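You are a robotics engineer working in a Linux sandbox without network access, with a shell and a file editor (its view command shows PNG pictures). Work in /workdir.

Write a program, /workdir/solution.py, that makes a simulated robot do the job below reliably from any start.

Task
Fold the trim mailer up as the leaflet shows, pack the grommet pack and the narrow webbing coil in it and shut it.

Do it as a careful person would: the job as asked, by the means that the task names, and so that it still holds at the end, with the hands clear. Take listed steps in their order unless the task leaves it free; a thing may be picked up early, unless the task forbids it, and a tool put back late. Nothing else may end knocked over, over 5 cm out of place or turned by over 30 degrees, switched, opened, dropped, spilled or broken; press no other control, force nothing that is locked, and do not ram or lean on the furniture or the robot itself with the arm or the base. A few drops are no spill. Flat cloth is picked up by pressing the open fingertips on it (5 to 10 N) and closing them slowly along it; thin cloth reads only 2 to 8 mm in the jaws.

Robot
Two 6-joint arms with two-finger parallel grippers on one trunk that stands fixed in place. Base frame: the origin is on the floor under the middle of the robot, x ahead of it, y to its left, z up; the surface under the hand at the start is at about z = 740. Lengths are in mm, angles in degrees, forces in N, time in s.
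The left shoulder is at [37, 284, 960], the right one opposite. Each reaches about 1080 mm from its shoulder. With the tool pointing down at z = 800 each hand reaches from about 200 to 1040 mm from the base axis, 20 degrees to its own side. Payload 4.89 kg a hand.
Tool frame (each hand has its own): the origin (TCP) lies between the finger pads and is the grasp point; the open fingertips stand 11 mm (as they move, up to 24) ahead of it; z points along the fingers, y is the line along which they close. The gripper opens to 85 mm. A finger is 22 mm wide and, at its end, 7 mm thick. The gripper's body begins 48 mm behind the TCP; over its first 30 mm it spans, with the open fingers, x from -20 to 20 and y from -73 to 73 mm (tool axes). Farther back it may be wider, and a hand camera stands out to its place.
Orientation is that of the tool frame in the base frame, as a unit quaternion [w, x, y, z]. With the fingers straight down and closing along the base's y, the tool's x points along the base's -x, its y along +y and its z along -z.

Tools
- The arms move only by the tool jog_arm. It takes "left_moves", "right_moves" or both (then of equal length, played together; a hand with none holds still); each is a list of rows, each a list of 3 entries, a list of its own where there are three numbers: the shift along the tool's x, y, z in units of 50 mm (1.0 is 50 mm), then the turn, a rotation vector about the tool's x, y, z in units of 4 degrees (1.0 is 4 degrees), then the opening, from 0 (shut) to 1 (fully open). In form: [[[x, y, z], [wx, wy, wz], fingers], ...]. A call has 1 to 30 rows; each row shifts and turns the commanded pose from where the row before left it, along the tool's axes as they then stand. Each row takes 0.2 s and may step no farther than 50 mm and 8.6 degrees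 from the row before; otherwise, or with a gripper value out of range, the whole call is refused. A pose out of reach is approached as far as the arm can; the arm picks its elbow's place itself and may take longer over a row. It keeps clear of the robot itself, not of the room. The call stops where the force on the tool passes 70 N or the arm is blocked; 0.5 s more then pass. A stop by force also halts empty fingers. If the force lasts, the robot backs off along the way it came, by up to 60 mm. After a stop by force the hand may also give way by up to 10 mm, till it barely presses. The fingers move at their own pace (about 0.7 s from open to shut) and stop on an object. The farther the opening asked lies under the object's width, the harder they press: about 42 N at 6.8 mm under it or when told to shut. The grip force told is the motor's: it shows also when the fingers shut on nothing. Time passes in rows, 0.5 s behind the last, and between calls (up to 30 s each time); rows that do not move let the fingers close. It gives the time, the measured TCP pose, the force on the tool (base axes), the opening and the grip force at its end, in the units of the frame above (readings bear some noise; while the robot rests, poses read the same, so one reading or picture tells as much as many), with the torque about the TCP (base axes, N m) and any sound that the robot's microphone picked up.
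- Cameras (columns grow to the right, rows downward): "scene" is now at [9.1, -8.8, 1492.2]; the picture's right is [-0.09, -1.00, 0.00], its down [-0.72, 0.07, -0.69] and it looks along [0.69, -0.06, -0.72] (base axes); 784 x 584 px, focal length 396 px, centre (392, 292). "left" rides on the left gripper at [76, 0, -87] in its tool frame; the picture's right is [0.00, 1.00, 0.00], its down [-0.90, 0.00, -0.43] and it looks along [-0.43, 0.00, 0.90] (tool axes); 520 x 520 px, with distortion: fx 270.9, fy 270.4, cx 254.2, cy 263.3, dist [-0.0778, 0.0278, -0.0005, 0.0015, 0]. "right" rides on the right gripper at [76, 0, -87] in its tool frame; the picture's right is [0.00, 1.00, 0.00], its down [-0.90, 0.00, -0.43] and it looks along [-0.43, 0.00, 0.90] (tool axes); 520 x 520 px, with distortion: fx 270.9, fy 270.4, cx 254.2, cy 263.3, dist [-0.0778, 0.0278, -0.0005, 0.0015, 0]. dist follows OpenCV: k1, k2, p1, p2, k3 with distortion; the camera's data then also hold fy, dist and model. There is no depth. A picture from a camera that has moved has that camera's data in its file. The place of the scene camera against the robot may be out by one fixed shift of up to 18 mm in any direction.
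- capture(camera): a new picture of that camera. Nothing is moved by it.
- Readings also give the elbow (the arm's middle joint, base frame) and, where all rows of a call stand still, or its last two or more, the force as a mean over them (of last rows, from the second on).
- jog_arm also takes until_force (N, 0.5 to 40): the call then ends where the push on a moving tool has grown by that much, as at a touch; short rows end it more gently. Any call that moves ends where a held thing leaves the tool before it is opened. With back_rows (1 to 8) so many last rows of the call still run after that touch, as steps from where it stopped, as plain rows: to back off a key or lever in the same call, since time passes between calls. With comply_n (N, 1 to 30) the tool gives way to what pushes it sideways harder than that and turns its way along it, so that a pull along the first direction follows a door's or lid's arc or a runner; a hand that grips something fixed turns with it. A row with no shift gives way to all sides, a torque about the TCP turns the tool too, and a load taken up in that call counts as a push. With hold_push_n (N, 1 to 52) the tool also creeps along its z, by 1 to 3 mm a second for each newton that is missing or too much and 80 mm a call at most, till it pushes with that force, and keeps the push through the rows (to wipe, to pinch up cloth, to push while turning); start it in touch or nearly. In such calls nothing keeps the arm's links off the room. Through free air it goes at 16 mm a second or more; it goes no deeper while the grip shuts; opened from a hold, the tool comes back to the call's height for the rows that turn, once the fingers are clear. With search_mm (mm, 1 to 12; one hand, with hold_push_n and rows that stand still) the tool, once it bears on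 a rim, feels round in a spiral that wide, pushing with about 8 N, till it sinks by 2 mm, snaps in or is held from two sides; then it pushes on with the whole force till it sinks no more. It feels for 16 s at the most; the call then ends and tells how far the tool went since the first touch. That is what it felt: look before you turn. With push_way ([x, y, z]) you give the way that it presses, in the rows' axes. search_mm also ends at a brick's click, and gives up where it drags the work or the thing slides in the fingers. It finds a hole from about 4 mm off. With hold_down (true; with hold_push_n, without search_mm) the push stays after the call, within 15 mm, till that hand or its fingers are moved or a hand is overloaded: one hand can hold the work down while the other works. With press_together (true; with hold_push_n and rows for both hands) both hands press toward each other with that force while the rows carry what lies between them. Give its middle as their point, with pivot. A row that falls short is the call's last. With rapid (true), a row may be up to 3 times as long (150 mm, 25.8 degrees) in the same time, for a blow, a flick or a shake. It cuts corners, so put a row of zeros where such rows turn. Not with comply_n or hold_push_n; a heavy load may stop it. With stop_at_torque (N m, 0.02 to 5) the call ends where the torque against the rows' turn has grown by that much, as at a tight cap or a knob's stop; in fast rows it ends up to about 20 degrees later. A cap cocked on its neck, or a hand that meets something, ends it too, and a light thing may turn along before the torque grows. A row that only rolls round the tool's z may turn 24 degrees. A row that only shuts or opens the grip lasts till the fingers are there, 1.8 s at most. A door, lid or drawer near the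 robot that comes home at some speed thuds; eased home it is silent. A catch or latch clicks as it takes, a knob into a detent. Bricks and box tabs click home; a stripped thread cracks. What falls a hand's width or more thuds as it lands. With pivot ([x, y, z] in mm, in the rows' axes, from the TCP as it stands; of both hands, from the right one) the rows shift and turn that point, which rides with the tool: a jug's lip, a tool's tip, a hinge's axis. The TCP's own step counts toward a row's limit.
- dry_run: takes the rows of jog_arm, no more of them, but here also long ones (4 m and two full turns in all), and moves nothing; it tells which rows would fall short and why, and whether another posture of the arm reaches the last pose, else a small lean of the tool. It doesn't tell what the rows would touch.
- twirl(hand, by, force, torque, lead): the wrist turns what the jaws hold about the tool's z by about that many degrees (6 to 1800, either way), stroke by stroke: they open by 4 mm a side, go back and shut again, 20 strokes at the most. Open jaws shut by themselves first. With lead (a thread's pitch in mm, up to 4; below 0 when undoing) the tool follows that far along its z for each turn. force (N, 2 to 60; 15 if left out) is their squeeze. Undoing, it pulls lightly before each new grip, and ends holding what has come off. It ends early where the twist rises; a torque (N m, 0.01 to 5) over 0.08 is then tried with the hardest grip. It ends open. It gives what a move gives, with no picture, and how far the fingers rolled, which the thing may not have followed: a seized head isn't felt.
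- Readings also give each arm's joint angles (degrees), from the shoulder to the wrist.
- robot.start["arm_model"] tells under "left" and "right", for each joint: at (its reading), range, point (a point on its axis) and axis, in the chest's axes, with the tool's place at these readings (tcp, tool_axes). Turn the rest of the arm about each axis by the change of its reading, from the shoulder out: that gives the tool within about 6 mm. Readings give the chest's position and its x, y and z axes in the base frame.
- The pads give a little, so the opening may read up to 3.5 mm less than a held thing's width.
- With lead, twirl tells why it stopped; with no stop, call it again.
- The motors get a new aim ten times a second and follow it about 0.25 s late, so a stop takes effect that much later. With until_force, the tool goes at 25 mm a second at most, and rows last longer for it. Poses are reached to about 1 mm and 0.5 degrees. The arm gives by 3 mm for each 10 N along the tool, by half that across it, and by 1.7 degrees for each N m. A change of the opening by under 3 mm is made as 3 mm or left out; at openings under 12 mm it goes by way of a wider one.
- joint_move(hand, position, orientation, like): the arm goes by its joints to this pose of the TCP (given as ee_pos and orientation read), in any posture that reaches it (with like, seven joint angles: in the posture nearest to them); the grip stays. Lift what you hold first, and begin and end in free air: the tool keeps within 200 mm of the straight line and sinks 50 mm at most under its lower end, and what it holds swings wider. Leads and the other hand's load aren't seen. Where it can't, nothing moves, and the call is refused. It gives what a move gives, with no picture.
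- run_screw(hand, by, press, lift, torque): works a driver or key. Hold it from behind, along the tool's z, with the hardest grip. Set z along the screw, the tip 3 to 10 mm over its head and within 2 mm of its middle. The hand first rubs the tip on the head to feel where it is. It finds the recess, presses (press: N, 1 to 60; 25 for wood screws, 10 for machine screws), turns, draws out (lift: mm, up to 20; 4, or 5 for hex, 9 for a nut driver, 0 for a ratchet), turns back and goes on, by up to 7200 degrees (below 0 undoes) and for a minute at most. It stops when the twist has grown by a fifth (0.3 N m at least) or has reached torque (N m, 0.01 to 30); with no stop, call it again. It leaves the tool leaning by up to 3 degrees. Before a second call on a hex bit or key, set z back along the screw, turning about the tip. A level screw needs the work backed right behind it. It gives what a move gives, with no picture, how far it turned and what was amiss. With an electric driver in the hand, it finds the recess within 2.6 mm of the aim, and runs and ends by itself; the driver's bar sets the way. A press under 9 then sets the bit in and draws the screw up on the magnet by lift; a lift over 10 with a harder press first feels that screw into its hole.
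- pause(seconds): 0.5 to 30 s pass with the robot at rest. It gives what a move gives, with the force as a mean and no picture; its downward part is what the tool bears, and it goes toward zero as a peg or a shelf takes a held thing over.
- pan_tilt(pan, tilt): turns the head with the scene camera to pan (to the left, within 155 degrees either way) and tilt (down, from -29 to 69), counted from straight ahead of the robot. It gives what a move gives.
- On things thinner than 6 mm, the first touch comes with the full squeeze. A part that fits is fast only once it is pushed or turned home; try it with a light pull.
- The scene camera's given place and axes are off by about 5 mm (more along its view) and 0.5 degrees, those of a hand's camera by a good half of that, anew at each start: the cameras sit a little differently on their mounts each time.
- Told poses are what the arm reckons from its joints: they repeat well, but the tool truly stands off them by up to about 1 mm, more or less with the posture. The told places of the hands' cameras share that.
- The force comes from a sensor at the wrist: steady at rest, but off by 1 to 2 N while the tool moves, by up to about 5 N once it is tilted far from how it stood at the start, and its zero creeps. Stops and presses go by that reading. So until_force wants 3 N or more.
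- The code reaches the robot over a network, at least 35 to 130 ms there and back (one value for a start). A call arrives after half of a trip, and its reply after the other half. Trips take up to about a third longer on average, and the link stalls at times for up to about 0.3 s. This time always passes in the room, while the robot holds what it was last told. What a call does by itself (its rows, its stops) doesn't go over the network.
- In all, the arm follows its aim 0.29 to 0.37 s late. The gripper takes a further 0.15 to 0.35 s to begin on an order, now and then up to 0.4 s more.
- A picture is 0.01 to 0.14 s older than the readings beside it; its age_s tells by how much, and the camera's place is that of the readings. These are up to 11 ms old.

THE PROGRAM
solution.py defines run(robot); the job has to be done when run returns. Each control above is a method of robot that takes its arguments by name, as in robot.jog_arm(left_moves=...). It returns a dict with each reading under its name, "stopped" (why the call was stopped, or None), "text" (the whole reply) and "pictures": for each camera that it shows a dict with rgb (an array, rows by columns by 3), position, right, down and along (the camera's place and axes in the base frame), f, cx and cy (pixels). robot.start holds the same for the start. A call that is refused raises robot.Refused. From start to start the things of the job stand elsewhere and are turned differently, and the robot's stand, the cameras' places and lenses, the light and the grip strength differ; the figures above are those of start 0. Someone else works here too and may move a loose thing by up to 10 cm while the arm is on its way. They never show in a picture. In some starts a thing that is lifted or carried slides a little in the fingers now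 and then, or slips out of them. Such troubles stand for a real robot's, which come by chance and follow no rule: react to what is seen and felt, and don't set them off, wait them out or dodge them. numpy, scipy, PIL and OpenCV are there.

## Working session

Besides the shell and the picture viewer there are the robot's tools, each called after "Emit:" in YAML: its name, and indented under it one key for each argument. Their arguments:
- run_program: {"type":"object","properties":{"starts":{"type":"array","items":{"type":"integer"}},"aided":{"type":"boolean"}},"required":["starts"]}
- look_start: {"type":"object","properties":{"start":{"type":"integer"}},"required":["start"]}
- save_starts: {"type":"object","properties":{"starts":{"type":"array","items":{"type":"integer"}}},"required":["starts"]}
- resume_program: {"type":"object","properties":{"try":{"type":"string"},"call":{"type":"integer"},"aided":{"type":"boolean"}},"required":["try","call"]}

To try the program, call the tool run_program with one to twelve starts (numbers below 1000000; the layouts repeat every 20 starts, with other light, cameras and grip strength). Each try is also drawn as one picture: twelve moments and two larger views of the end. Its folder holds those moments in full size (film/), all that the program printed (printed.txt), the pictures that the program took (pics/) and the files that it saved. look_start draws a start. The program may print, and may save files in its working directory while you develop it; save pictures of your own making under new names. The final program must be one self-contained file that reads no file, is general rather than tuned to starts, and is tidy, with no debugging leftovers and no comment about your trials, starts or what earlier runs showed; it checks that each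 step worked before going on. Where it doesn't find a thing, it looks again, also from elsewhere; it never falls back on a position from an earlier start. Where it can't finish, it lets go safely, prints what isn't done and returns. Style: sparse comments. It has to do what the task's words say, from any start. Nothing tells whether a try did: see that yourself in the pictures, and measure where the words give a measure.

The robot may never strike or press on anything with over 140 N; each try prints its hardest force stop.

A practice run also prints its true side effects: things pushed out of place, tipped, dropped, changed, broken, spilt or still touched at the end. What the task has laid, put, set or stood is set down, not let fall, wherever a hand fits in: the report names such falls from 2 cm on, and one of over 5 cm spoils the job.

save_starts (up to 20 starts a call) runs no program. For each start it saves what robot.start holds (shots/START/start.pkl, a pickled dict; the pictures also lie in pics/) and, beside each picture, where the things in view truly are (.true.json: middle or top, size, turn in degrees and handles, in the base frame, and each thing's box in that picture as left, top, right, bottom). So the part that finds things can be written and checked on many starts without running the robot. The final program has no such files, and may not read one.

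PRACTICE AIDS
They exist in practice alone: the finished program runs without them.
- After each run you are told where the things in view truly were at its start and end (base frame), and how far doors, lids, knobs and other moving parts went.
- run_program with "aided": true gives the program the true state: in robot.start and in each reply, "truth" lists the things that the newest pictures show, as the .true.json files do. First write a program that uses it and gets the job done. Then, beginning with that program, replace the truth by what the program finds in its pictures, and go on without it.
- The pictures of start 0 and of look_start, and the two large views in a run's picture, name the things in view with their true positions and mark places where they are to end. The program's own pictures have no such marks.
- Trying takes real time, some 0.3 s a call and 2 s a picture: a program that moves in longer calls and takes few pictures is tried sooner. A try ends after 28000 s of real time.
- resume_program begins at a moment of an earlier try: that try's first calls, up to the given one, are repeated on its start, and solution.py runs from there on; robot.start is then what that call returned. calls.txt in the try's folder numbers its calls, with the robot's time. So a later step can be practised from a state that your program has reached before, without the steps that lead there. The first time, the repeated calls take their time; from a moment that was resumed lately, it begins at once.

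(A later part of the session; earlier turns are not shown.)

Emit:
run_program:
  starts: [200,201,202,203,204,207,208,209]
  aided: true

```text
start 200: the program ran to its end; ended at 527 s after 318 calls; force stops 0; side effects: none; picture: runs/056_start200/film.png
truly, at the start (base frame, mm): trim mailer middle [695.0, -43.0, 741.0], turned -82.0 degrees; grommet pack middle [831.0, -257.0, 748.0], turned -155.0 degrees; trim mailer inside top [699.0, -43.0, 743.0], turned -82.0 degrees; narrow webbing coil middle [815.0, 198.0, 748.0], turned -17.0 degrees; trim mailer right inner wall middle [722.0, -228.0, 741.0], turned to 0.0 degrees (shut 90.0, open 0.0); trim mailer right wall top middle [718.0, -197.0, 741.0], turned to 0.0 degrees (shut 90.0, open 0.0); trim mailer left front ear middle [596.0, 58.0, 741.0], turned to -0.0 degrees (shut 90.0, open 0.0); trim mailer right front ear middle [628.0, -169.0, 741.0], turned to -0.0 degrees (shut 90.0, open 0.0); trim mailer right outer wall middle [713.0, -164.0, 741.0], turned to -0.0 degrees (shut 90.0, open 0.0); trim mailer left inner wall middle [669.0, 141.0, 741.0], turned to 0.0 degrees (shut 90.0, open 0.0); trim mailer left wall top middle [673.0, 110.0, 741.0], turned to 0.0 degrees (shut 90.0, open 0.0); trim mailer left outer wall middle [678.0, 78.0, 741.0], turned to -0.0 degrees (shut 90.0, open 0.0); trim mailer right back ear middle [795.0, -145.0, 741.0], turned to 0.0 degrees (shut 90.0, open 0.0); trim mailer front wall middle [611.0, -55.0, 741.0], turned to 0.0 degrees (shut 90.0, open 0.0); trim mailer left back ear middle [762.0, 82.0, 741.0], turned to 0.0 degrees (shut 90.0, open 0.0); trim mailer right lid wing middle [879.0, -121.0, 741.0], turned to 0.0 degrees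 (shut 90.0, open 0.0)
truly, at the end (base frame, mm): trim mailer middle [656.0, 2.0, 741.0], turned -90.0 degrees; trim mailer left wall top middle [656.0, 92.0, 799.0], turned to 92.0 degrees (shut 90.0, open 0.0); trim mailer right wall top middle [656.0, -88.0, 799.0], turned to 92.3 degrees (shut 90.0, open 0.0); trim mailer left outer wall middle [656.0, 95.0, 771.0], turned to 89.5 degrees (shut 90.0, open 0.0); trim mailer right outer wall middle [656.0, -92.0, 771.0], turned to 89.5 degrees (shut 90.0, open 0.0); trim mailer left lid wing middle [655.0, 84.0, 779.0], turned to 88.8 degrees (shut 90.0, open 0.0); trim mailer right lid wing middle [655.0, -80.0, 779.0], turned to 88.8 degrees (shut 90.0, open 0.0); trim mailer left inner wall middle [656.0, 88.0, 771.0], turned to 87.3 degrees (shut 90.0, open 0.0); trim mailer right inner wall middle [656.0, -84.0, 771.0], turned to 87.0 degrees (shut 90.0, open 0.0); trim mailer lid middle [656.0, 2.0, 800.0], turned to 88.5 degrees (shut 90.0, open 0.0); trim mailer tuck flap middle [602.0, 2.0, 774.0], turned to 91.1 degrees (shut 90.0, open 0.0); trim mailer front wall middle [599.0, 2.0, 770.0], turned to 89.2 degrees (shut 90.0, open 0.0); trim mailer back wall middle [712.0, 2.0, 771.0], turned to 91.2 degrees (shut 90.0, open 0.0)
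truly, parts that move: trim mailer right inner wall turns from 90 (shut) to 0 (open) degrees: 0 at the start, 0 to 108.6 on the way, 87 at the end; trim mailer right wall top turns from 90 (shut) to 0 (open) degrees: 0 at the start, 0 to 99.4 on the way, 92.3 at the end; trim mailer left front ear turns from 90 (shut) to 0 (open) degrees: -0 at the start, -11.6 to 159.7 on the way, 89.5 at the end; trim mailer right front ear turns from 90 (shut) to 0 (open) degrees: -0 at the start, -11.6 to 158.8 on the way, 89.5 at the end; trim mailer right outer wall turns from 90 (shut) to 0 (open) degrees: -0 at the start, -0 to 90.5 on the way, 89.5 at the end; trim mailer left inner wall turns from 90 (shut) to 0 (open) degrees: 0 at the start, 0 to 113 on the way, 87.3 at the end; trim mailer left wall top turns from 90 (shut) to 0 (open) degrees: 0 at the start, 0 to 93.6 on the way, 92 at the end; trim mailer left outer wall turns from 90 (shut) to 0 (open) degrees: -0 at the start, -0 to 90.6 on the way, 89.5 at the end

start 201: the program ran to its end; ended at 524 s after 302 calls; force stops 0; side effects: none; picture: runs/056_start201/film.png
truly, at the start (base frame, mm): trim mailer middle [669.0, -23.0, 741.0], turned -100.0 degrees; grommet pack middle [828.0, -299.0, 748.0], turned 153.0 degrees; trim mailer inside top [673.0, -24.0, 743.0], turned -100.0 degrees; narrow webbing coil middle [876.0, 176.0, 748.0], turned 48.0 degrees; trim mailer right inner wall middle [635.0, -206.0, 741.0], turned to 0.0 degrees (shut 90.0, open 0.0); trim mailer right wall top middle [641.0, -175.0, 741.0], turned to 0.0 degrees (shut 90.0, open 0.0); trim mailer right outer wall middle [647.0, -143.0, 741.0], turned to -0.0 degrees (shut 90.0, open 0.0); trim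 mailer left inner wall middle [703.0, 161.0, 741.0], turned to 0.0 degrees (shut 90.0, open 0.0); trim mailer right back ear middle [731.0, -151.0, 741.0], turned to 0.0 degrees (shut 90.0, open 0.0); trim mailer right front ear middle [566.0, -120.0, 741.0], turned to -0.0 degrees (shut 90.0, open 0.0); trim mailer left wall top middle [697.0, 129.0, 741.0], turned to 0.0 degrees (shut 90.0, open 0.0); trim mailer right lid wing middle [818.0, -155.0, 741.0], turned to 0.0 degrees (shut 90.0, open 0.0); trim mailer left outer wall middle [691.0, 98.0, 741.0], turned to -0.0 degrees (shut 90.0, open 0.0); trim mailer left front ear middle [607.0, 105.0, 741.0], turned to -0.0 degrees (shut 90.0, open 0.0); trim mailer left back ear middle [773.0, 75.0, 741.0], turned to 0.0 degrees (shut 90.0, open 0.0); trim mailer back wall middle [753.0, -39.0, 741.0], turned to -0.0 degrees (shut 90.0, open 0.0)
truly, at the end (base frame, mm): trim mailer middle [653.0, 0.0, 741.0], turned -92.0 degrees; trim mailer left wall top middle [655.0, 90.0, 799.0], turned to 92.3 degrees (shut 90.0, open 0.0); trim mailer right wall top middle [650.0, -90.0, 799.0], turned to 91.5 degrees (shut 90.0, open 0.0); trim mailer left outer wall middle [655.0, 94.0, 771.0], turned to 89.5 degrees (shut 90.0, open 0.0); trim mailer right outer wall middle [650.0, -93.0, 771.0], turned to 89.5 degrees (shut 90.0, open 0.0); trim mailer left lid wing middle [654.0, 83.0, 778.0], turned to 88.9 degrees (shut 90.0, open 0.0); trim mailer left inner wall middle [655.0, 86.0, 771.0], turned to 87.0 degrees (shut 90.0, open 0.0); trim mailer right lid wing middle [650.0, -82.0, 778.0], turned to 88.8 degrees (shut 90.0, open 0.0); trim mailer right inner wall middle [650.0, -86.0, 771.0], turned to 87.8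 degrees (shut 90.0, open 0.0); trim mailer lid middle [653.0, 0.0, 800.0], turned to 88.8 degrees (shut 90.0, open 0.0); trim mailer tuck flap middle [599.0, 2.0, 774.0], turned to 90.8 degrees (shut 90.0, open 0.0); trim mailer front wall middle [596.0, 2.0, 770.0], turned to 89.2 degrees (shut 90.0, open 0.0); trim mailer back wall middle [708.0, -1.0, 771.0], turned to 91.2 degrees (shut 90.0, open 0.0)
truly, parts that move: trim mailer right inner wall turns from 90 (shut) to 0 (open) degrees: 0 at the start, 0 to 110.8 on the way, 87.8 at the end; trim mailer right wall top turns from 90 (shut) to 0 (open) degrees: 0 at the start, 0 to 98.4 on the way, 91.5 at the end; trim mailer right outer wall turns from 90 (shut) to 0 (open) degrees: -0 at the start, -0 to 90.5 on the way, 89.5 at the end; trim mailer left inner wall turns from 90 (shut) to 0 (open) degrees: 0 at the start, 0 to 113.7 on the way, 87 at the end; trim mailer right back ear turns from 90 (shut) to 0 (open) degrees: 0 at the start, -12.5 to 154.2 on the way, 89.5 at the end; trim mailer right front ear turns from 90 (shut) to 0 (open) degrees: -0 at the start, -10.9 to 159.3 on the way, 89.5 at the end; trim mailer left wall top turns from 90 (shut) to 0 (open) degrees: 0 at the start, 0 to 94.2 on the way, 92.3 at the end; trim mailer right lid wing turns from 90 (shut) to 0 (open) degrees: 0 at the start, 0 to 151.7 on the way, 88.8 at the end

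start 202: the program ran to its end; ended at 548 s after 316 calls; force stops 0; side effects: none; picture: runs/056_start202/film.png
truly, at the start (base frame, mm): trim mailer middle [691.0, -113.0, 741.0], turned -114.0 degrees; grommet pack middle [938.0, -340.0, 748.0], turned 178.0 degrees; trim mailer inside top [695.0, -115.0, 743.0], turned -114.0 degrees; narrow webbing coil middle [795.0, 179.0, 748.0], turned 158.0 degrees; trim mailer left front ear middle [662.0, 26.0, 741.0], turned to -0.0 degrees (shut 90.0, open 0.0); trim mailer right inner wall middle [614.0, -283.0, 741.0], turned to 0.0 degrees (shut 90.0, open 0.0); trim mailer right wall top middle [627.0, -254.0, 741.0], turned to 0.0 degrees (shut 90.0, open 0.0); trim mailer right front ear middle [567.0, -183.0, 741.0], turned to -0.0 degrees (shut 90.0, open 0.0); trim mailer right outer wall middle [641.0, -225.0, 741.0], turned to -0.0 degrees (shut 90.0, open 0.0); trim mailer front wall middle [614.0, -78.0, 741.0], turned to 0.0 degrees (shut 90.0, open 0.0); trim mailer left wall top middle [755.0, 28.0, 741.0], turned to 0.0 degrees (shut 90.0, open 0.0); trim mailer left outer wall middle [742.0, -1.0, 741.0], turned to -0.0 degrees (shut 90.0, open 0.0); trim mailer left inner wall middle [768.0, 57.0, 741.0], turned to 0.0 degrees (shut 90.0, open 0.0); trim mailer right back ear middle [721.0, -252.0, 741.0], turned to 0.0 degrees (shut 90.0, open 0.0); trim mailer back wall middle [769.0, -148.0, 741.0], turned to -0.0 degrees (shut 90.0, open 0.0); trim mailer right lid wing middle [804.0, -277.0, 741.0], turned to 0.0 degrees (shut 90.0, open 0.0)
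truly, at the end (base frame, mm): trim mailer middle [654.0, 3.0, 741.0], turned -90.0 degrees; trim mailer right wall top middle [655.0, -88.0, 799.0], turned to 91.6 degrees (shut 90.0, open 0.0); trim mailer left wall top middle [654.0, 93.0, 800.0], turned to 89.6 degrees (shut 90.0, open 0.0); trim mailer right outer wall middle [655.0, -91.0, 771.0], turned to 89.5 degrees (shut 90.0, open 0.0); trim mailer left outer wall middle [654.0, 96.0, 771.0], turned to 89.5 degrees (shut 90.0, open 0.0); trim mailer right lid wing middle [654.0, -80.0, 779.0], turned to 88.8 degrees (shut 90.0, open 0.0); trim mailer left lid wing middle [653.0, 85.0, 779.0], turned to 88.8 degrees (shut 90.0, open 0.0); trim mailer right inner wall middle [655.0, -84.0, 771.0], turned to 87.7 degrees (shut 90.0, open 0.0); trim mailer left inner wall middle [654.0, 89.0, 771.0], turned to 89.6 degrees (shut 90.0, open 0.0); trim mailer lid middle [655.0, 3.0, 800.0], turned to 87.9 degrees (shut 90.0, open 0.0); trim mailer tuck flap middle [601.0, 2.0, 776.0], turned to 91.6 degrees (shut 90.0, open 0.0); trim mailer front wall middle [598.0, 2.0, 770.0], turned to 89.2 degrees (shut 90.0, open 0.0); trim mailer back wall middle [710.0, 3.0, 771.0], turned to 91.2 degrees (shut 90.0, open 0.0)
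truly, parts that move: trim mailer left front ear turns from 90 (shut) to 0 (open) degrees: -0 at the start, -11 to 159.5 on the way, 89.5 at the end; trim mailer right inner wall turns from 90 (shut) to 0 (open) degrees: 0 at the start, 0 to 109.3 on the way, 87.7 at the end; trim mailer right wall top turns from 90 (shut) to 0 (open) degrees: 0 at the start, 0 to 99.3 on the way, 91.6 at the end; trim mailer right front ear turns from 90 (shut) to 0 (open) degrees: -0 at the start, -11 to 157.8 on the way, 89.5 at the end; trim mailer right outer wall turns from 90 (shut) to 0 (open) degrees: -0 at the start, -0 to 90.4 on the way, 89.5 at the end; trim mailer front wall turns from 90 (shut) to 0 (open) degrees: 0 at the start, -3 to 140.1 on the way, 89.2 at the end; trim mailer left wall top turns from 90 (shut) to 0 (open) degrees: 0 at the start, 0 to 91.9 on the way, 89.6 at the end; trim mailer left outer wall turns from 90 (shut) to 0 (open) degrees: -0 at the start, -0 to 90.5 on the way, 89.5 at the end

start 203: the program ran to its end; ended at 422 s after 253 calls; force stops 0; side effects: none; picture: runs/056_start203/film.png
truly, at the start (base frame, mm): trim mailer middle [705.0, -85.0, 741.0], turned -101.0 degrees; grommet pack middle [851.0, -490.0, 748.0], turned -106.0 degrees; trim mailer inside top [709.0, -85.0, 743.0], turned -101.0 degrees; narrow webbing coil middle [878.0, 192.0, 748.0], turned -110.0 degrees; trim mailer left front ear middle [643.0, 44.0, 741.0], turned to -0.0 degrees (shut 90.0, open 0.0); trim mailer left inner wall middle [739.0, 99.0, 741.0], turned to 0.0 degrees (shut 90.0, open 0.0); trim mailer left wall top middle [733.0, 68.0, 741.0], turned to 0.0 degrees (shut 90.0, open 0.0); trim mailer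 right inner wall middle [670.0, -268.0, 741.0], turned to 0.0 degrees (shut 90.0, open 0.0); trim mailer left outer wall middle [727.0, 36.0, 741.0], turned to -0.0 degrees (shut 90.0, open 0.0); trim mailer right wall top middle [676.0, -237.0, 741.0], turned to 0.0 degrees (shut 90.0, open 0.0); trim mailer right outer wall middle [682.0, -205.0, 741.0], turned to -0.0 degrees (shut 90.0, open 0.0); trim mailer front wall middle [621.0, -69.0, 741.0], turned to 0.0 degrees (shut 90.0, open 0.0); trim mailer right front ear middle [601.0, -182.0, 741.0], turned to -0.0 degrees (shut 90.0, open 0.0); trim mailer left back ear middle [809.0, 13.0, 741.0], turned to 0.0 degrees (shut 90.0, open 0.0); trim mailer right back ear middle [766.0, -213.0, 741.0], turned to 0.0 degrees (shut 90.0, open 0.0); trim mailer right lid wing middle [853.0, -218.0, 741.0], turned to 0.0 degrees (shut 90.0, open 0.0)
truly, at the end (base frame, mm): trim mailer middle [648.0, 5.0, 741.0], turned -89.0 degrees; grommet pack middle [656.0, -32.0, 751.0], turned -88.0 degrees; trim mailer inside top [652.0, 5.0, 743.0], turned -89.0 degrees; narrow webbing coil middle [651.0, 44.0, 751.0], turned -93.0 degrees; trim mailer left wall top middle [646.0, 141.0, 784.0], turned to 50.6 degrees (shut 90.0, open 0.0); trim mailer right lid wing middle [709.0, -98.0, 855.0], turned to 4.2 degrees (shut 90.0, open 0.0); trim mailer left inner wall middle [646.0, 114.0, 797.0], turned to 66.3 degrees (shut 90.0, open 0.0); trim mailer left lid wing middle [707.0, 109.0, 855.0], turned to 0.0 degrees (shut 90.0, open 0.0); trim mailer right wall top middle [650.0, -86.0, 799.0], turned to 92.2 degrees (shut 90.0, open 0.0); trim mailer left outer wall middle [646.0, 120.0, 761.0], turned to 42.4 degrees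 (shut 90.0, open 0.0); trim mailer left front ear middle [614.0, 95.0, 770.0], turned to 87.4 degrees (shut 90.0, open 0.0); trim mailer right outer wall middle [650.0, -89.0, 771.0], turned to 89.5 degrees (shut 90.0, open 0.0); trim mailer right inner wall middle [650.0, -82.0, 771.0], turned to 87.0 degrees (shut 90.0, open 0.0); trim mailer right back ear middle [682.0, -85.0, 770.0], turned to 89.5 degrees (shut 90.0, open 0.0); trim mailer left back ear middle [679.0, 96.0, 770.0], turned to 88.9 degrees (shut 90.0, open 0.0); trim mailer tuck flap middle [711.0, 6.0, 935.0], turned to -0.0 degrees (shut 90.0, open 0.0)
truly, parts that move: trim mailer left front ear turns from 90 (shut) to 0 (open) degrees: -0 at the start, -9.8 to 158.9 on the way, 87.4 at the end; trim mailer left inner wall turns from 90 (shut) to 0 (open) degrees: 0 at the start, 0 to 113.6 on the way, 66.3 at the end; trim mailer left wall top turns from 90 (shut) to 0 (open) degrees: 0 at the start, 0 to 90.5 on the way, 50.6 at the end; trim mailer right inner wall turns from 90 (shut) to 0 (open) degrees: 0 at the start, 0 to 111 on the way, 87 at the end; trim mailer left outer wall turns from 90 (shut) to 0 (open) degrees: -0 at the start, -0 to 90.5 on the way, 42.4 at the end; trim mailer right wall top turns from 90 (shut) to 0 (open) degrees: 0 at the start, 0 to 94.6 on the way, 92.2 at the end; trim mailer right outer wall turns from 90 (shut) to 0 (open) degrees: -0 at the start, -0 to 91.8 on the way, 89.5 at the end; trim mailer front wall turns from 90 (shut) to 0 (open) degrees: 0 at the start, -2.9 to 139.5 on the way, 88 at the end
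Trying to roll the left wall: the left hand did not get where it was sent.
Stopped: the mailer was not seen in a shape that it could have. Not done: pack the webbing coil, fold the left wing, fold the right wing, shut the lid.

start 204: the program ran to its end; ended at 622 s after 360 calls; force stops 0; side effects: none; picture: runs/056_start204/film.png
truly, at the start (base frame, mm): trim mailer middle [796.0, 55.0, 741.0], turned 159.0 degrees; grommet pack middle [925.0, -329.0, 748.0], turned 6.0 degrees; trim mailer inside top [795.0, 51.0, 743.0], turned 159.0 degrees; narrow webbing coil middle [871.0, 224.0, 748.0], turned -90.0 degrees; trim mailer tuck flap middle [709.0, -179.0, 741.0], turned to -0.0 degrees (shut 90.0, open 0.0); trim mailer right lid wing middle [640.0, -69.0, 741.0], turned to 0.0 degrees (shut 90.0, open 0.0); trim mailer lid middle [737.0, -104.0, 741.0], turned to -0.0 degrees (shut 90.0, open 0.0); trim mailer right front ear middle [719.0, 174.0, 741.0], turned to -0.0 degrees (shut 90.0, open 0.0); trim mailer right inner wall middle [622.0, 120.0, 741.0], turned to 0.0 degrees (shut 90.0, open 0.0); trim mailer right wall top middle [651.0, 109.0, 741.0], turned to 0.0 degrees (shut 90.0, open 0.0); trim mailer right outer wall middle [682.0, 98.0, 741.0], turned to -0.0 degrees (shut 90.0, open 0.0); trim mailer left lid wing middle [833.0, -141.0, 741.0], turned to 0.0 degrees (shut 90.0, open 0.0); trim mailer right back ear middle [659.0, 16.0, 741.0], turned to 0.0 degrees (shut 90.0, open 0.0); trim mailer back wall middle [766.0, -26.0, 741.0], turned to -0.0 degrees (shut 90.0, open 0.0); trim mailer front wall middle [826.0, 134.0, 741.0], turned to 0.0 degrees (shut 90.0, open 0.0); trim mailer left back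 ear middle [874.0, -65.0, 741.0], turned to 0.0 degrees (shut 90.0, open 0.0)
truly, at the end (base frame, mm): trim mailer middle [657.0, 3.0, 741.0], turned -88.0 degrees; trim mailer right wall top middle [660.0, -87.0, 799.0], turned to 92.1 degrees (shut 90.0, open 0.0); trim mailer left wall top middle [654.0, 93.0, 799.0], turned to 91.3 degrees (shut 90.0, open 0.0); trim mailer right outer wall middle [660.0, -90.0, 771.0], turned to 89.5 degrees (shut 90.0, open 0.0); trim mailer left outer wall middle [654.0, 97.0, 771.0], turned to 89.5 degrees (shut 90.0, open 0.0); trim mailer right lid wing middle [659.0, -79.0, 778.0], turned to 88.8 degrees (shut 90.0, open 0.0); trim mailer right inner wall middle [660.0, -83.0, 771.0], turned to 87.2 degrees (shut 90.0, open 0.0); trim mailer left lid wing middle [653.0, 86.0, 778.0], turned to 88.9 degrees (shut 90.0, open 0.0); trim mailer left inner wall middle [654.0, 90.0, 771.0], turned to 88.0 degrees (shut 90.0, open 0.0); trim mailer lid middle [657.0, 3.0, 800.0], turned to 88.8 degrees (shut 90.0, open 0.0); trim mailer tuck flap middle [603.0, 1.0, 774.0], turned to 90.7 degrees (shut 90.0, open 0.0); trim mailer front wall middle [600.0, 1.0, 770.0], turned to 89.3 degrees (shut 90.0, open 0.0); trim mailer back wall middle [713.0, 5.0, 771.0], turned to 91.1 degrees (shut 90.0, open 0.0)
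truly, parts that move: trim mailer tuck flap turns from 90 (shut) to 0 (open) degrees: -0 at the start, -0.5 to 118.4 on the way, 90.7 at the end; trim mailer right lid wing turns from 90 (shut) to 0 (open) degrees: 0 at the start, 0 to 153.8 on the way, 88.8 at the end; trim mailer lid turns from 90 (shut) to 0 (open) degrees: -0 at the start, -3.5 to 88.8 on the way, 88.8 at the end; trim mailer right front ear turns from 90 (shut) to 0 (open) degrees: -0 at the start, -10 to 161 on the way, 89.5 at the end; trim mailer right inner wall turns from 90 (shut) to 0 (open) degrees: 0 at the start, 0 to 109.6 on the way, 87.2 at the end; trim mailer right wall top turns from 90 (shut) to 0 (open) degrees: 0 at the start, 0 to 99.4 on the way, 92.1 at the end; trim mailer right outer wall turns from 90 (shut) to 0 (open) degrees: -0 at the start, -0.4 to 90.5 on the way, 89.5 at the end; trim mailer left lid wing turns from 90 (shut) to 0 (open) degrees: 0 at the start, 0 to 150.6 on the way, 88.9 at the end

start 207: the program ran to its end; ended at 522 s after 294 calls; force stops 0; side effects: none; picture: runs/056_start207/film.png
truly, at the start (base frame, mm): trim mailer middle [709.0, 98.0, 741.0], turned -57.0 degrees; grommet pack middle [955.0, -186.0, 748.0], turned -112.0 degrees; trim mailer inside top [712.0, 100.0, 743.0], turned -57.0 degrees; narrow webbing coil middle [813.0, 382.0, 748.0], turned 9.0 degrees; trim mailer left inner wall middle [607.0, 254.0, 741.0], turned to 0.0 degrees (shut 90.0, open 0.0); trim mailer left wall top middle [624.0, 227.0, 741.0], turned to 0.0 degrees (shut 90.0, open 0.0); trim mailer left outer wall middle [642.0, 200.0, 741.0], turned to -0.0 degrees (shut 90.0, open 0.0); trim mailer left front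 ear middle [576.0, 148.0, 741.0], turned to -0.0 degrees (shut 90.0, open 0.0); trim mailer left back ear middle [717.0, 240.0, 741.0], turned to 0.0 degrees (shut 90.0, open 0.0); trim mailer left lid wing middle [795.0, 277.0, 741.0], turned to 0.0 degrees (shut 90.0, open 0.0); trim mailer front wall middle [637.0, 51.0, 741.0], turned to 0.0 degrees (shut 90.0, open 0.0); trim mailer back wall middle [781.0, 144.0, 741.0], turned to -0.0 degrees (shut 90.0, open 0.0)
truly, at the end (base frame, mm): trim mailer middle [659.0, 1.0, 741.0], turned -88.0 degrees; trim mailer right wall top middle [662.0, -89.0, 799.0], turned to 92.0 degrees (shut 90.0, open 0.0); trim mailer left wall top middle [657.0, 91.0, 799.0], turned to 92.0 degrees (shut 90.0, open 0.0); trim mailer right outer wall middle [662.0, -92.0, 771.0], turned to 89.5 degrees (shut 90.0, open 0.0); trim mailer left outer wall middle [657.0, 95.0, 771.0], turned to 89.5 degrees (shut 90.0, open 0.0); trim mailer right lid wing middle [661.0, -81.0, 778.0], turned to 88.9 degrees (shut 90.0, open 0.0); trim mailer left lid wing middle [656.0, 83.0, 778.0], turned to 88.8 degrees (shut 90.0, open 0.0); trim mailer right inner wall middle [661.0, -85.0, 771.0], turned to 87.3 degrees (shut 90.0, open 0.0); trim mailer left inner wall middle [657.0, 87.0, 771.0], turned to 87.3 degrees (shut 90.0, open 0.0); trim mailer lid middle [659.0, 1.0, 800.0], turned to 88.7 degrees (shut 90.0, open 0.0); trim mailer tuck flap middle [605.0, 0.0, 774.0], turned to 90.9 degrees (shut 90.0, open 0.0); trim mailer front wall middle [602.0, -1.0, 770.0], turned to 89.2 degrees (shut 90.0, open 0.0); trim mailer back wall middle [715.0, 3.0, 771.0], turned to 91.2 degrees (shut 90.0, open 0.0)
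truly, parts that move: trim mailer left inner wall turns from 90 (shut) to 0 (open) degrees: 0 at the start, 0 to 111 on the way, 87.3 at the end; trim mailer left wall top turns from 90 (shut) to 0 (open) degrees: 0 at the start, 0 to 93.7 on the way, 92 at the end; trim mailer left outer wall turns from 90 (shut) to 0 (open) degrees: -0 at the start, -0 to 91.5 on the way, 89.5 at the end; trim mailer left front ear turns from 90 (shut) to 0 (open) degrees: -0 at the start, -10 to 159.4 on the way, 89.5 at the end; trim mailer left back ear turns from 90 (shut) to 0 (open) degrees: 0 at the start, -0.8 to 158.7 on the way, 89.5 at the end; trim mailer left lid wing turns from 90 (shut) to 0 (open) degrees: 0 at the start, 0 to 152.8 on the way, 88.8 at the end; trim mailer front wall turns from 90 (shut) to 0 (open) degrees: 0 at the start, -2.9 to 139.6 on the way, 89.2 at the end; trim mailer back wall turns from 90 (shut) to 0 (open) degrees: -0 at the start, -0.2 to 141.8 on the way, 91.2 at the end

start 208: the program ran to its end; ended at 509 s after 303 calls; force stops 0; side effects: none; picture: runs/056_start208/film.png
truly, at the start (base frame, mm): trim mailer middle [717.0, -42.0, 741.0], turned -105.0 degrees; grommet pack middle [783.0, -232.0, 748.0], turned -83.0 degrees; trim mailer inside top [720.0, -43.0, 743.0], turned -105.0 degrees; narrow webbing coil middle [910.0, 322.0, 748.0], turned 166.0 degrees; trim mailer right inner wall middle [669.0, -222.0, 741.0], turned to 0.0 degrees (shut 90.0, open 0.0); trim mailer right wall top middle [677.0, -191.0, 741.0], turned to 0.0 degrees (shut 90.0, open 0.0); trim mailer right back ear middle [768.0, -174.0, 741.0], turned to 0.0 degrees (shut 90.0, open 0.0); trim mailer right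 outer wall middle [685.0, -160.0, 741.0], turned to -0.0 degrees (shut 90.0, open 0.0); trim mailer right lid wing middle [855.0, -185.0, 741.0], turned to 0.0 degrees (shut 90.0, open 0.0); trim mailer right front ear middle [606.0, -131.0, 741.0], turned to -0.0 degrees (shut 90.0, open 0.0); trim mailer left front ear middle [665.0, 91.0, 741.0], turned to -0.0 degrees (shut 90.0, open 0.0); trim mailer left inner wall middle [765.0, 139.0, 741.0], turned to 0.0 degrees (shut 90.0, open 0.0); trim mailer left wall top middle [756.0, 108.0, 741.0], turned to 0.0 degrees (shut 90.0, open 0.0); trim mailer left outer wall middle [748.0, 77.0, 741.0], turned to -0.0 degrees (shut 90.0, open 0.0); trim mailer back wall middle [799.0, -64.0, 741.0], turned to -0.0 degrees (shut 90.0, open 0.0); trim mailer lid middle [880.0, -85.0, 741.0], turned to -0.0 degrees (shut 90.0, open 0.0)
truly, at the end (base frame, mm): trim mailer middle [655.0, 2.0, 741.0], turned -92.0 degrees; trim mailer right wall top middle [652.0, -89.0, 799.0], turned to 92.0 degrees (shut 90.0, open 0.0); trim mailer left wall top middle [657.0, 92.0, 799.0], turned to 91.9 degrees (shut 90.0, open 0.0); trim mailer right outer wall middle [652.0, -92.0, 771.0], turned to 89.5 degrees (shut 90.0, open 0.0); trim mailer left outer wall middle [657.0, 95.0, 771.0], turned to 89.5 degrees (shut 90.0, open 0.0); trim mailer right lid wing middle [651.0, -81.0, 779.0], turned to 88.8 degrees (shut 90.0, open 0.0); trim mailer left lid wing middle [656.0, 84.0, 779.0], turned to 88.8 degrees (shut 90.0, open 0.0); trim mailer right inner wall middle [652.0, -85.0, 771.0], turned to 87.3 degrees (shut 90.0, open 0.0); trim mailer left inner wall middle [657.0, 88.0, 771.0], turned to 87.4 degrees (shut 90.0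, open 0.0); trim mailer lid middle [655.0, 2.0, 801.0], turned to 87.6 degrees (shut 90.0, open 0.0); trim mailer tuck flap middle [601.0, 3.0, 776.0], turned to 91.9 degrees (shut 90.0, open 0.0); trim mailer front wall middle [598.0, 3.0, 770.0], turned to 89.2 degrees (shut 90.0, open 0.0); trim mailer back wall middle [710.0, 0.0, 771.0], turned to 91.2 degrees (shut 90.0, open 0.0)
truly, parts that move: trim mailer right inner wall turns from 90 (shut) to 0 (open) degrees: 0 at the start, 0 to 110.5 on the way, 87.3 at the end; trim mailer right wall top turns from 90 (shut) to 0 (open) degrees: 0 at the start, 0 to 99.1 on the way, 92 at the end; trim mailer right back ear turns from 90 (shut) to 0 (open) degrees: 0 at the start, -12.6 to 155.7 on the way, 89.5 at the end; trim mailer right outer wall turns from 90 (shut) to 0 (open) degrees: -0 at the start, -0 to 90.5 on the way, 89.5 at the end; trim mailer right lid wing turns from 90 (shut) to 0 (open) degrees: 0 at the start, 0 to 152.6 on the way, 88.8 at the end; trim mailer right front ear turns from 90 (shut) to 0 (open) degrees: -0 at the start, -11.8 to 157.8 on the way, 89.5 at the end; trim mailer left front ear turns from 90 (shut) to 0 (open) degrees: -0 at the start, -11.8 to 160.1 on the way, 89.5 at the end; trim mailer left inner wall turns from 90 (shut) to 0 (open) degrees: 0 at the start, 0 to 113.1 on the way, 87.4 at the end

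start 209: the program ran to its end; ended at 550 s after 336 calls; force stops 0; side effects: none; picture: runs/056_start209/film.png
truly, at the start (base frame, mm): trim mailer middle [756.0, 97.0, 741.0], turned 140.0 degrees; grommet pack middle [970.0, -309.0, 748.0], turned -40.0 degrees; trim mailer inside top [753.0, 94.0, 743.0], turned 140.0 degrees; narrow webbing coil middle [902.0, 260.0, 748.0], turned -57.0 degrees; trim mailer right inner wall middle [614.0, 218.0, 741.0], turned to 0.0 degrees (shut 90.0, open 0.0); trim mailer right wall top middle [638.0, 198.0, 741.0], turned to 0.0 degrees (shut 90.0, open 0.0); trim mailer right front ear middle [723.0, 236.0, 741.0], turned to -0.0 degrees (shut 90.0, open 0.0); trim mailer right outer wall middle [663.0, 177.0, 741.0], turned to -0.0 degrees (shut 90.0, open 0.0); trim mailer right back ear middle [614.0, 108.0, 741.0], turned to 0.0 degrees (shut 90.0, open 0.0); trim mailer tuck flap middle [594.0, -93.0, 741.0], turned to -0.0 degrees (shut 90.0, open 0.0); trim mailer front wall middle [811.0, 162.0, 741.0], turned to 0.0 degrees (shut 90.0, open 0.0); trim mailer right lid wing middle [567.0, 35.0, 741.0], turned to 0.0 degrees (shut 90.0, open 0.0); trim mailer lid middle [646.0, -32.0, 741.0], turned to -0.0 degrees (shut 90.0, open 0.0); trim mailer back wall middle [700.0, 32.0, 741.0], turned to -0.0 degrees (shut 90.0, open 0.0); trim mailer left lid wing middle [724.0, -99.0, 741.0], turned to 0.0 degrees (shut 90.0, open 0.0); trim mailer left front ear middle [898.0, 87.0, 741.0], turned to -0.0 degrees (shut 90.0, open 0.0)
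truly, at the end (base frame, mm): trim mailer middle [657.0, 4.0, 741.0], turned -89.0 degrees; trim mailer right wall top middle [658.0, -86.0, 799.0], turned to 91.8 degrees (shut 90.0, open 0.0); trim mailer left wall top middle [656.0, 94.0, 800.0], turned to 83.4 degrees (shut 90.0, open 0.0); trim mailer right outer wall middle [658.0, -89.0, 771.0], turned to 89.5 degrees (shut 90.0, open 0.0); trim mailer left outer wall middle [656.0, 98.0, 771.0], turned to 89.6 degrees (shut 90.0, open 0.0); trim mailer right lid wing middle [657.0, -78.0, 778.0], turned to 88.8 degrees (shut 90.0, open 0.0); trim mailer left lid wing middle [655.0, 87.0, 778.0], turned to 88.9 degrees (shut 90.0, open 0.0); trim mailer right inner wall middle [658.0, -82.0, 771.0], turned to 87.4 degrees (shut 90.0, open 0.0); trim mailer left inner wall middle [656.0, 91.0, 772.0], turned to 95.8 degrees (shut 90.0, open 0.0); trim mailer lid middle [657.0, 4.0, 800.0], turned to 88.8 degrees (shut 90.0, open 0.0); trim mailer tuck flap middle [603.0, 4.0, 774.0], turned to 90.8 degrees (shut 90.0, open 0.0); trim mailer front wall middle [600.0, 4.0, 770.0], turned to 89.2 degrees (shut 90.0, open 0.0); trim mailer back wall middle [713.0, 5.0, 771.0], turned to 91.2 degrees (shut 90.0, open 0.0)
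truly, parts that move: trim mailer right inner wall turns from 90 (shut) to 0 (open) degrees: 0 at the start, 0 to 110 on the way, 87.4 at the end; trim mailer right wall top turns from 90 (shut) to 0 (open) degrees: 0 at the start, 0 to 99.3 on the way, 91.8 at the end; trim mailer right front ear turns from 90 (shut) to 0 (open) degrees: -0 at the start, -11.8 to 158.6 on the way, 89.5 at the end; trim mailer right outer wall turns from 90 (shut) to 0 (open) degrees: -0 at the start, -0.1 to 90.6 on the way, 89.5 at the end; trim mailer right back ear turns from 90 (shut) to 0 (open) degrees: 0 at the start, -12.9 to 155.1 on the way, 89.5 at the end; trim mailer tuck flap turns from 90 (shut) to 0 (open) degrees: -0 at the start, -0.8 to 119.7 on the way, 90.8 at the end; trim mailer front wall turns from 90 (shut) to 0 (open) degrees: 0 at the start, -2.9 to 140.5 on the way, 89.2 at the end; trim mailer right lid wing turns from 90 (shut) to 0 (open) degrees: 0 at the start, 0 to 154.6 on the way, 88.8 at the end
Trying to roll the left wall: the left hand did not get where it was sent.
```

```bash
cd /workdir; ls; ls src dev; wc -l src/*; cat dev/build.sh dev/pr.sh dev/full.py
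```

```text
__pycache__
all.png
dev
pics
runs
shots
solution.py
src
start0
z.png
z2.png
dev:
build.sh
col.pkl
e1.py
full.py
lib0.py
model.py
p1.py
p2.py
plot.py
pr.sh
sh.py
t1.py
t10.py
t11.py
t12.py
t13.py
t14.py
t15.py
t16.py
t17.py
t18.py
t19.py
t2.py
t20.py
t21.py
t22.py
t3.py
t4.py
t5.py
t6.py
t7.py
t8.py
t9.py
tail.py
v.py
vis0.py

src:
a_geom.py
b_sight.py
c_rig.py
d_job.py
e_fold.py
f_pack.py
g_shut.py
h_run.py
  185 src/a_geom.py
  300 src/b_sight.py
  147 src/c_rig.py
  231 src/d_job.py
  272 src/e_fold.py
  128 src/f_pack.py
   95 src/g_shut.py
   66 src/h_run.py
 1424 total
#!/bin/bash
# usage: build.sh [dev tail]
cd /workdir
cat src/[a-z]_*.py > solution.py
[ -n "$1" ] && cat dev/tail.py "$1" >> solution.py
python3 -m py_compile solution.py
#!/bin/bash
# pr.sh RUN [grep pattern]
sed -E 's/ ?[LR][BF]e=(88|89|90|91|92)//g; s/ ?[LR][iot]=(8[6-9]|9[0-4])//g; s/\| ([0-9]+),(-?[0-9]+) y/| \1,\2 y/; s/stopped in row [0-9]+ \(.*/STOP/; s/ [LR]\(-?[01],-?[01],-?[01]\)//g' /workdir/runs/$1*/log.txt | grep -E "${2:-.}" | cut -c1-190

_run = run
def run(robot):
    _run(robot)
```

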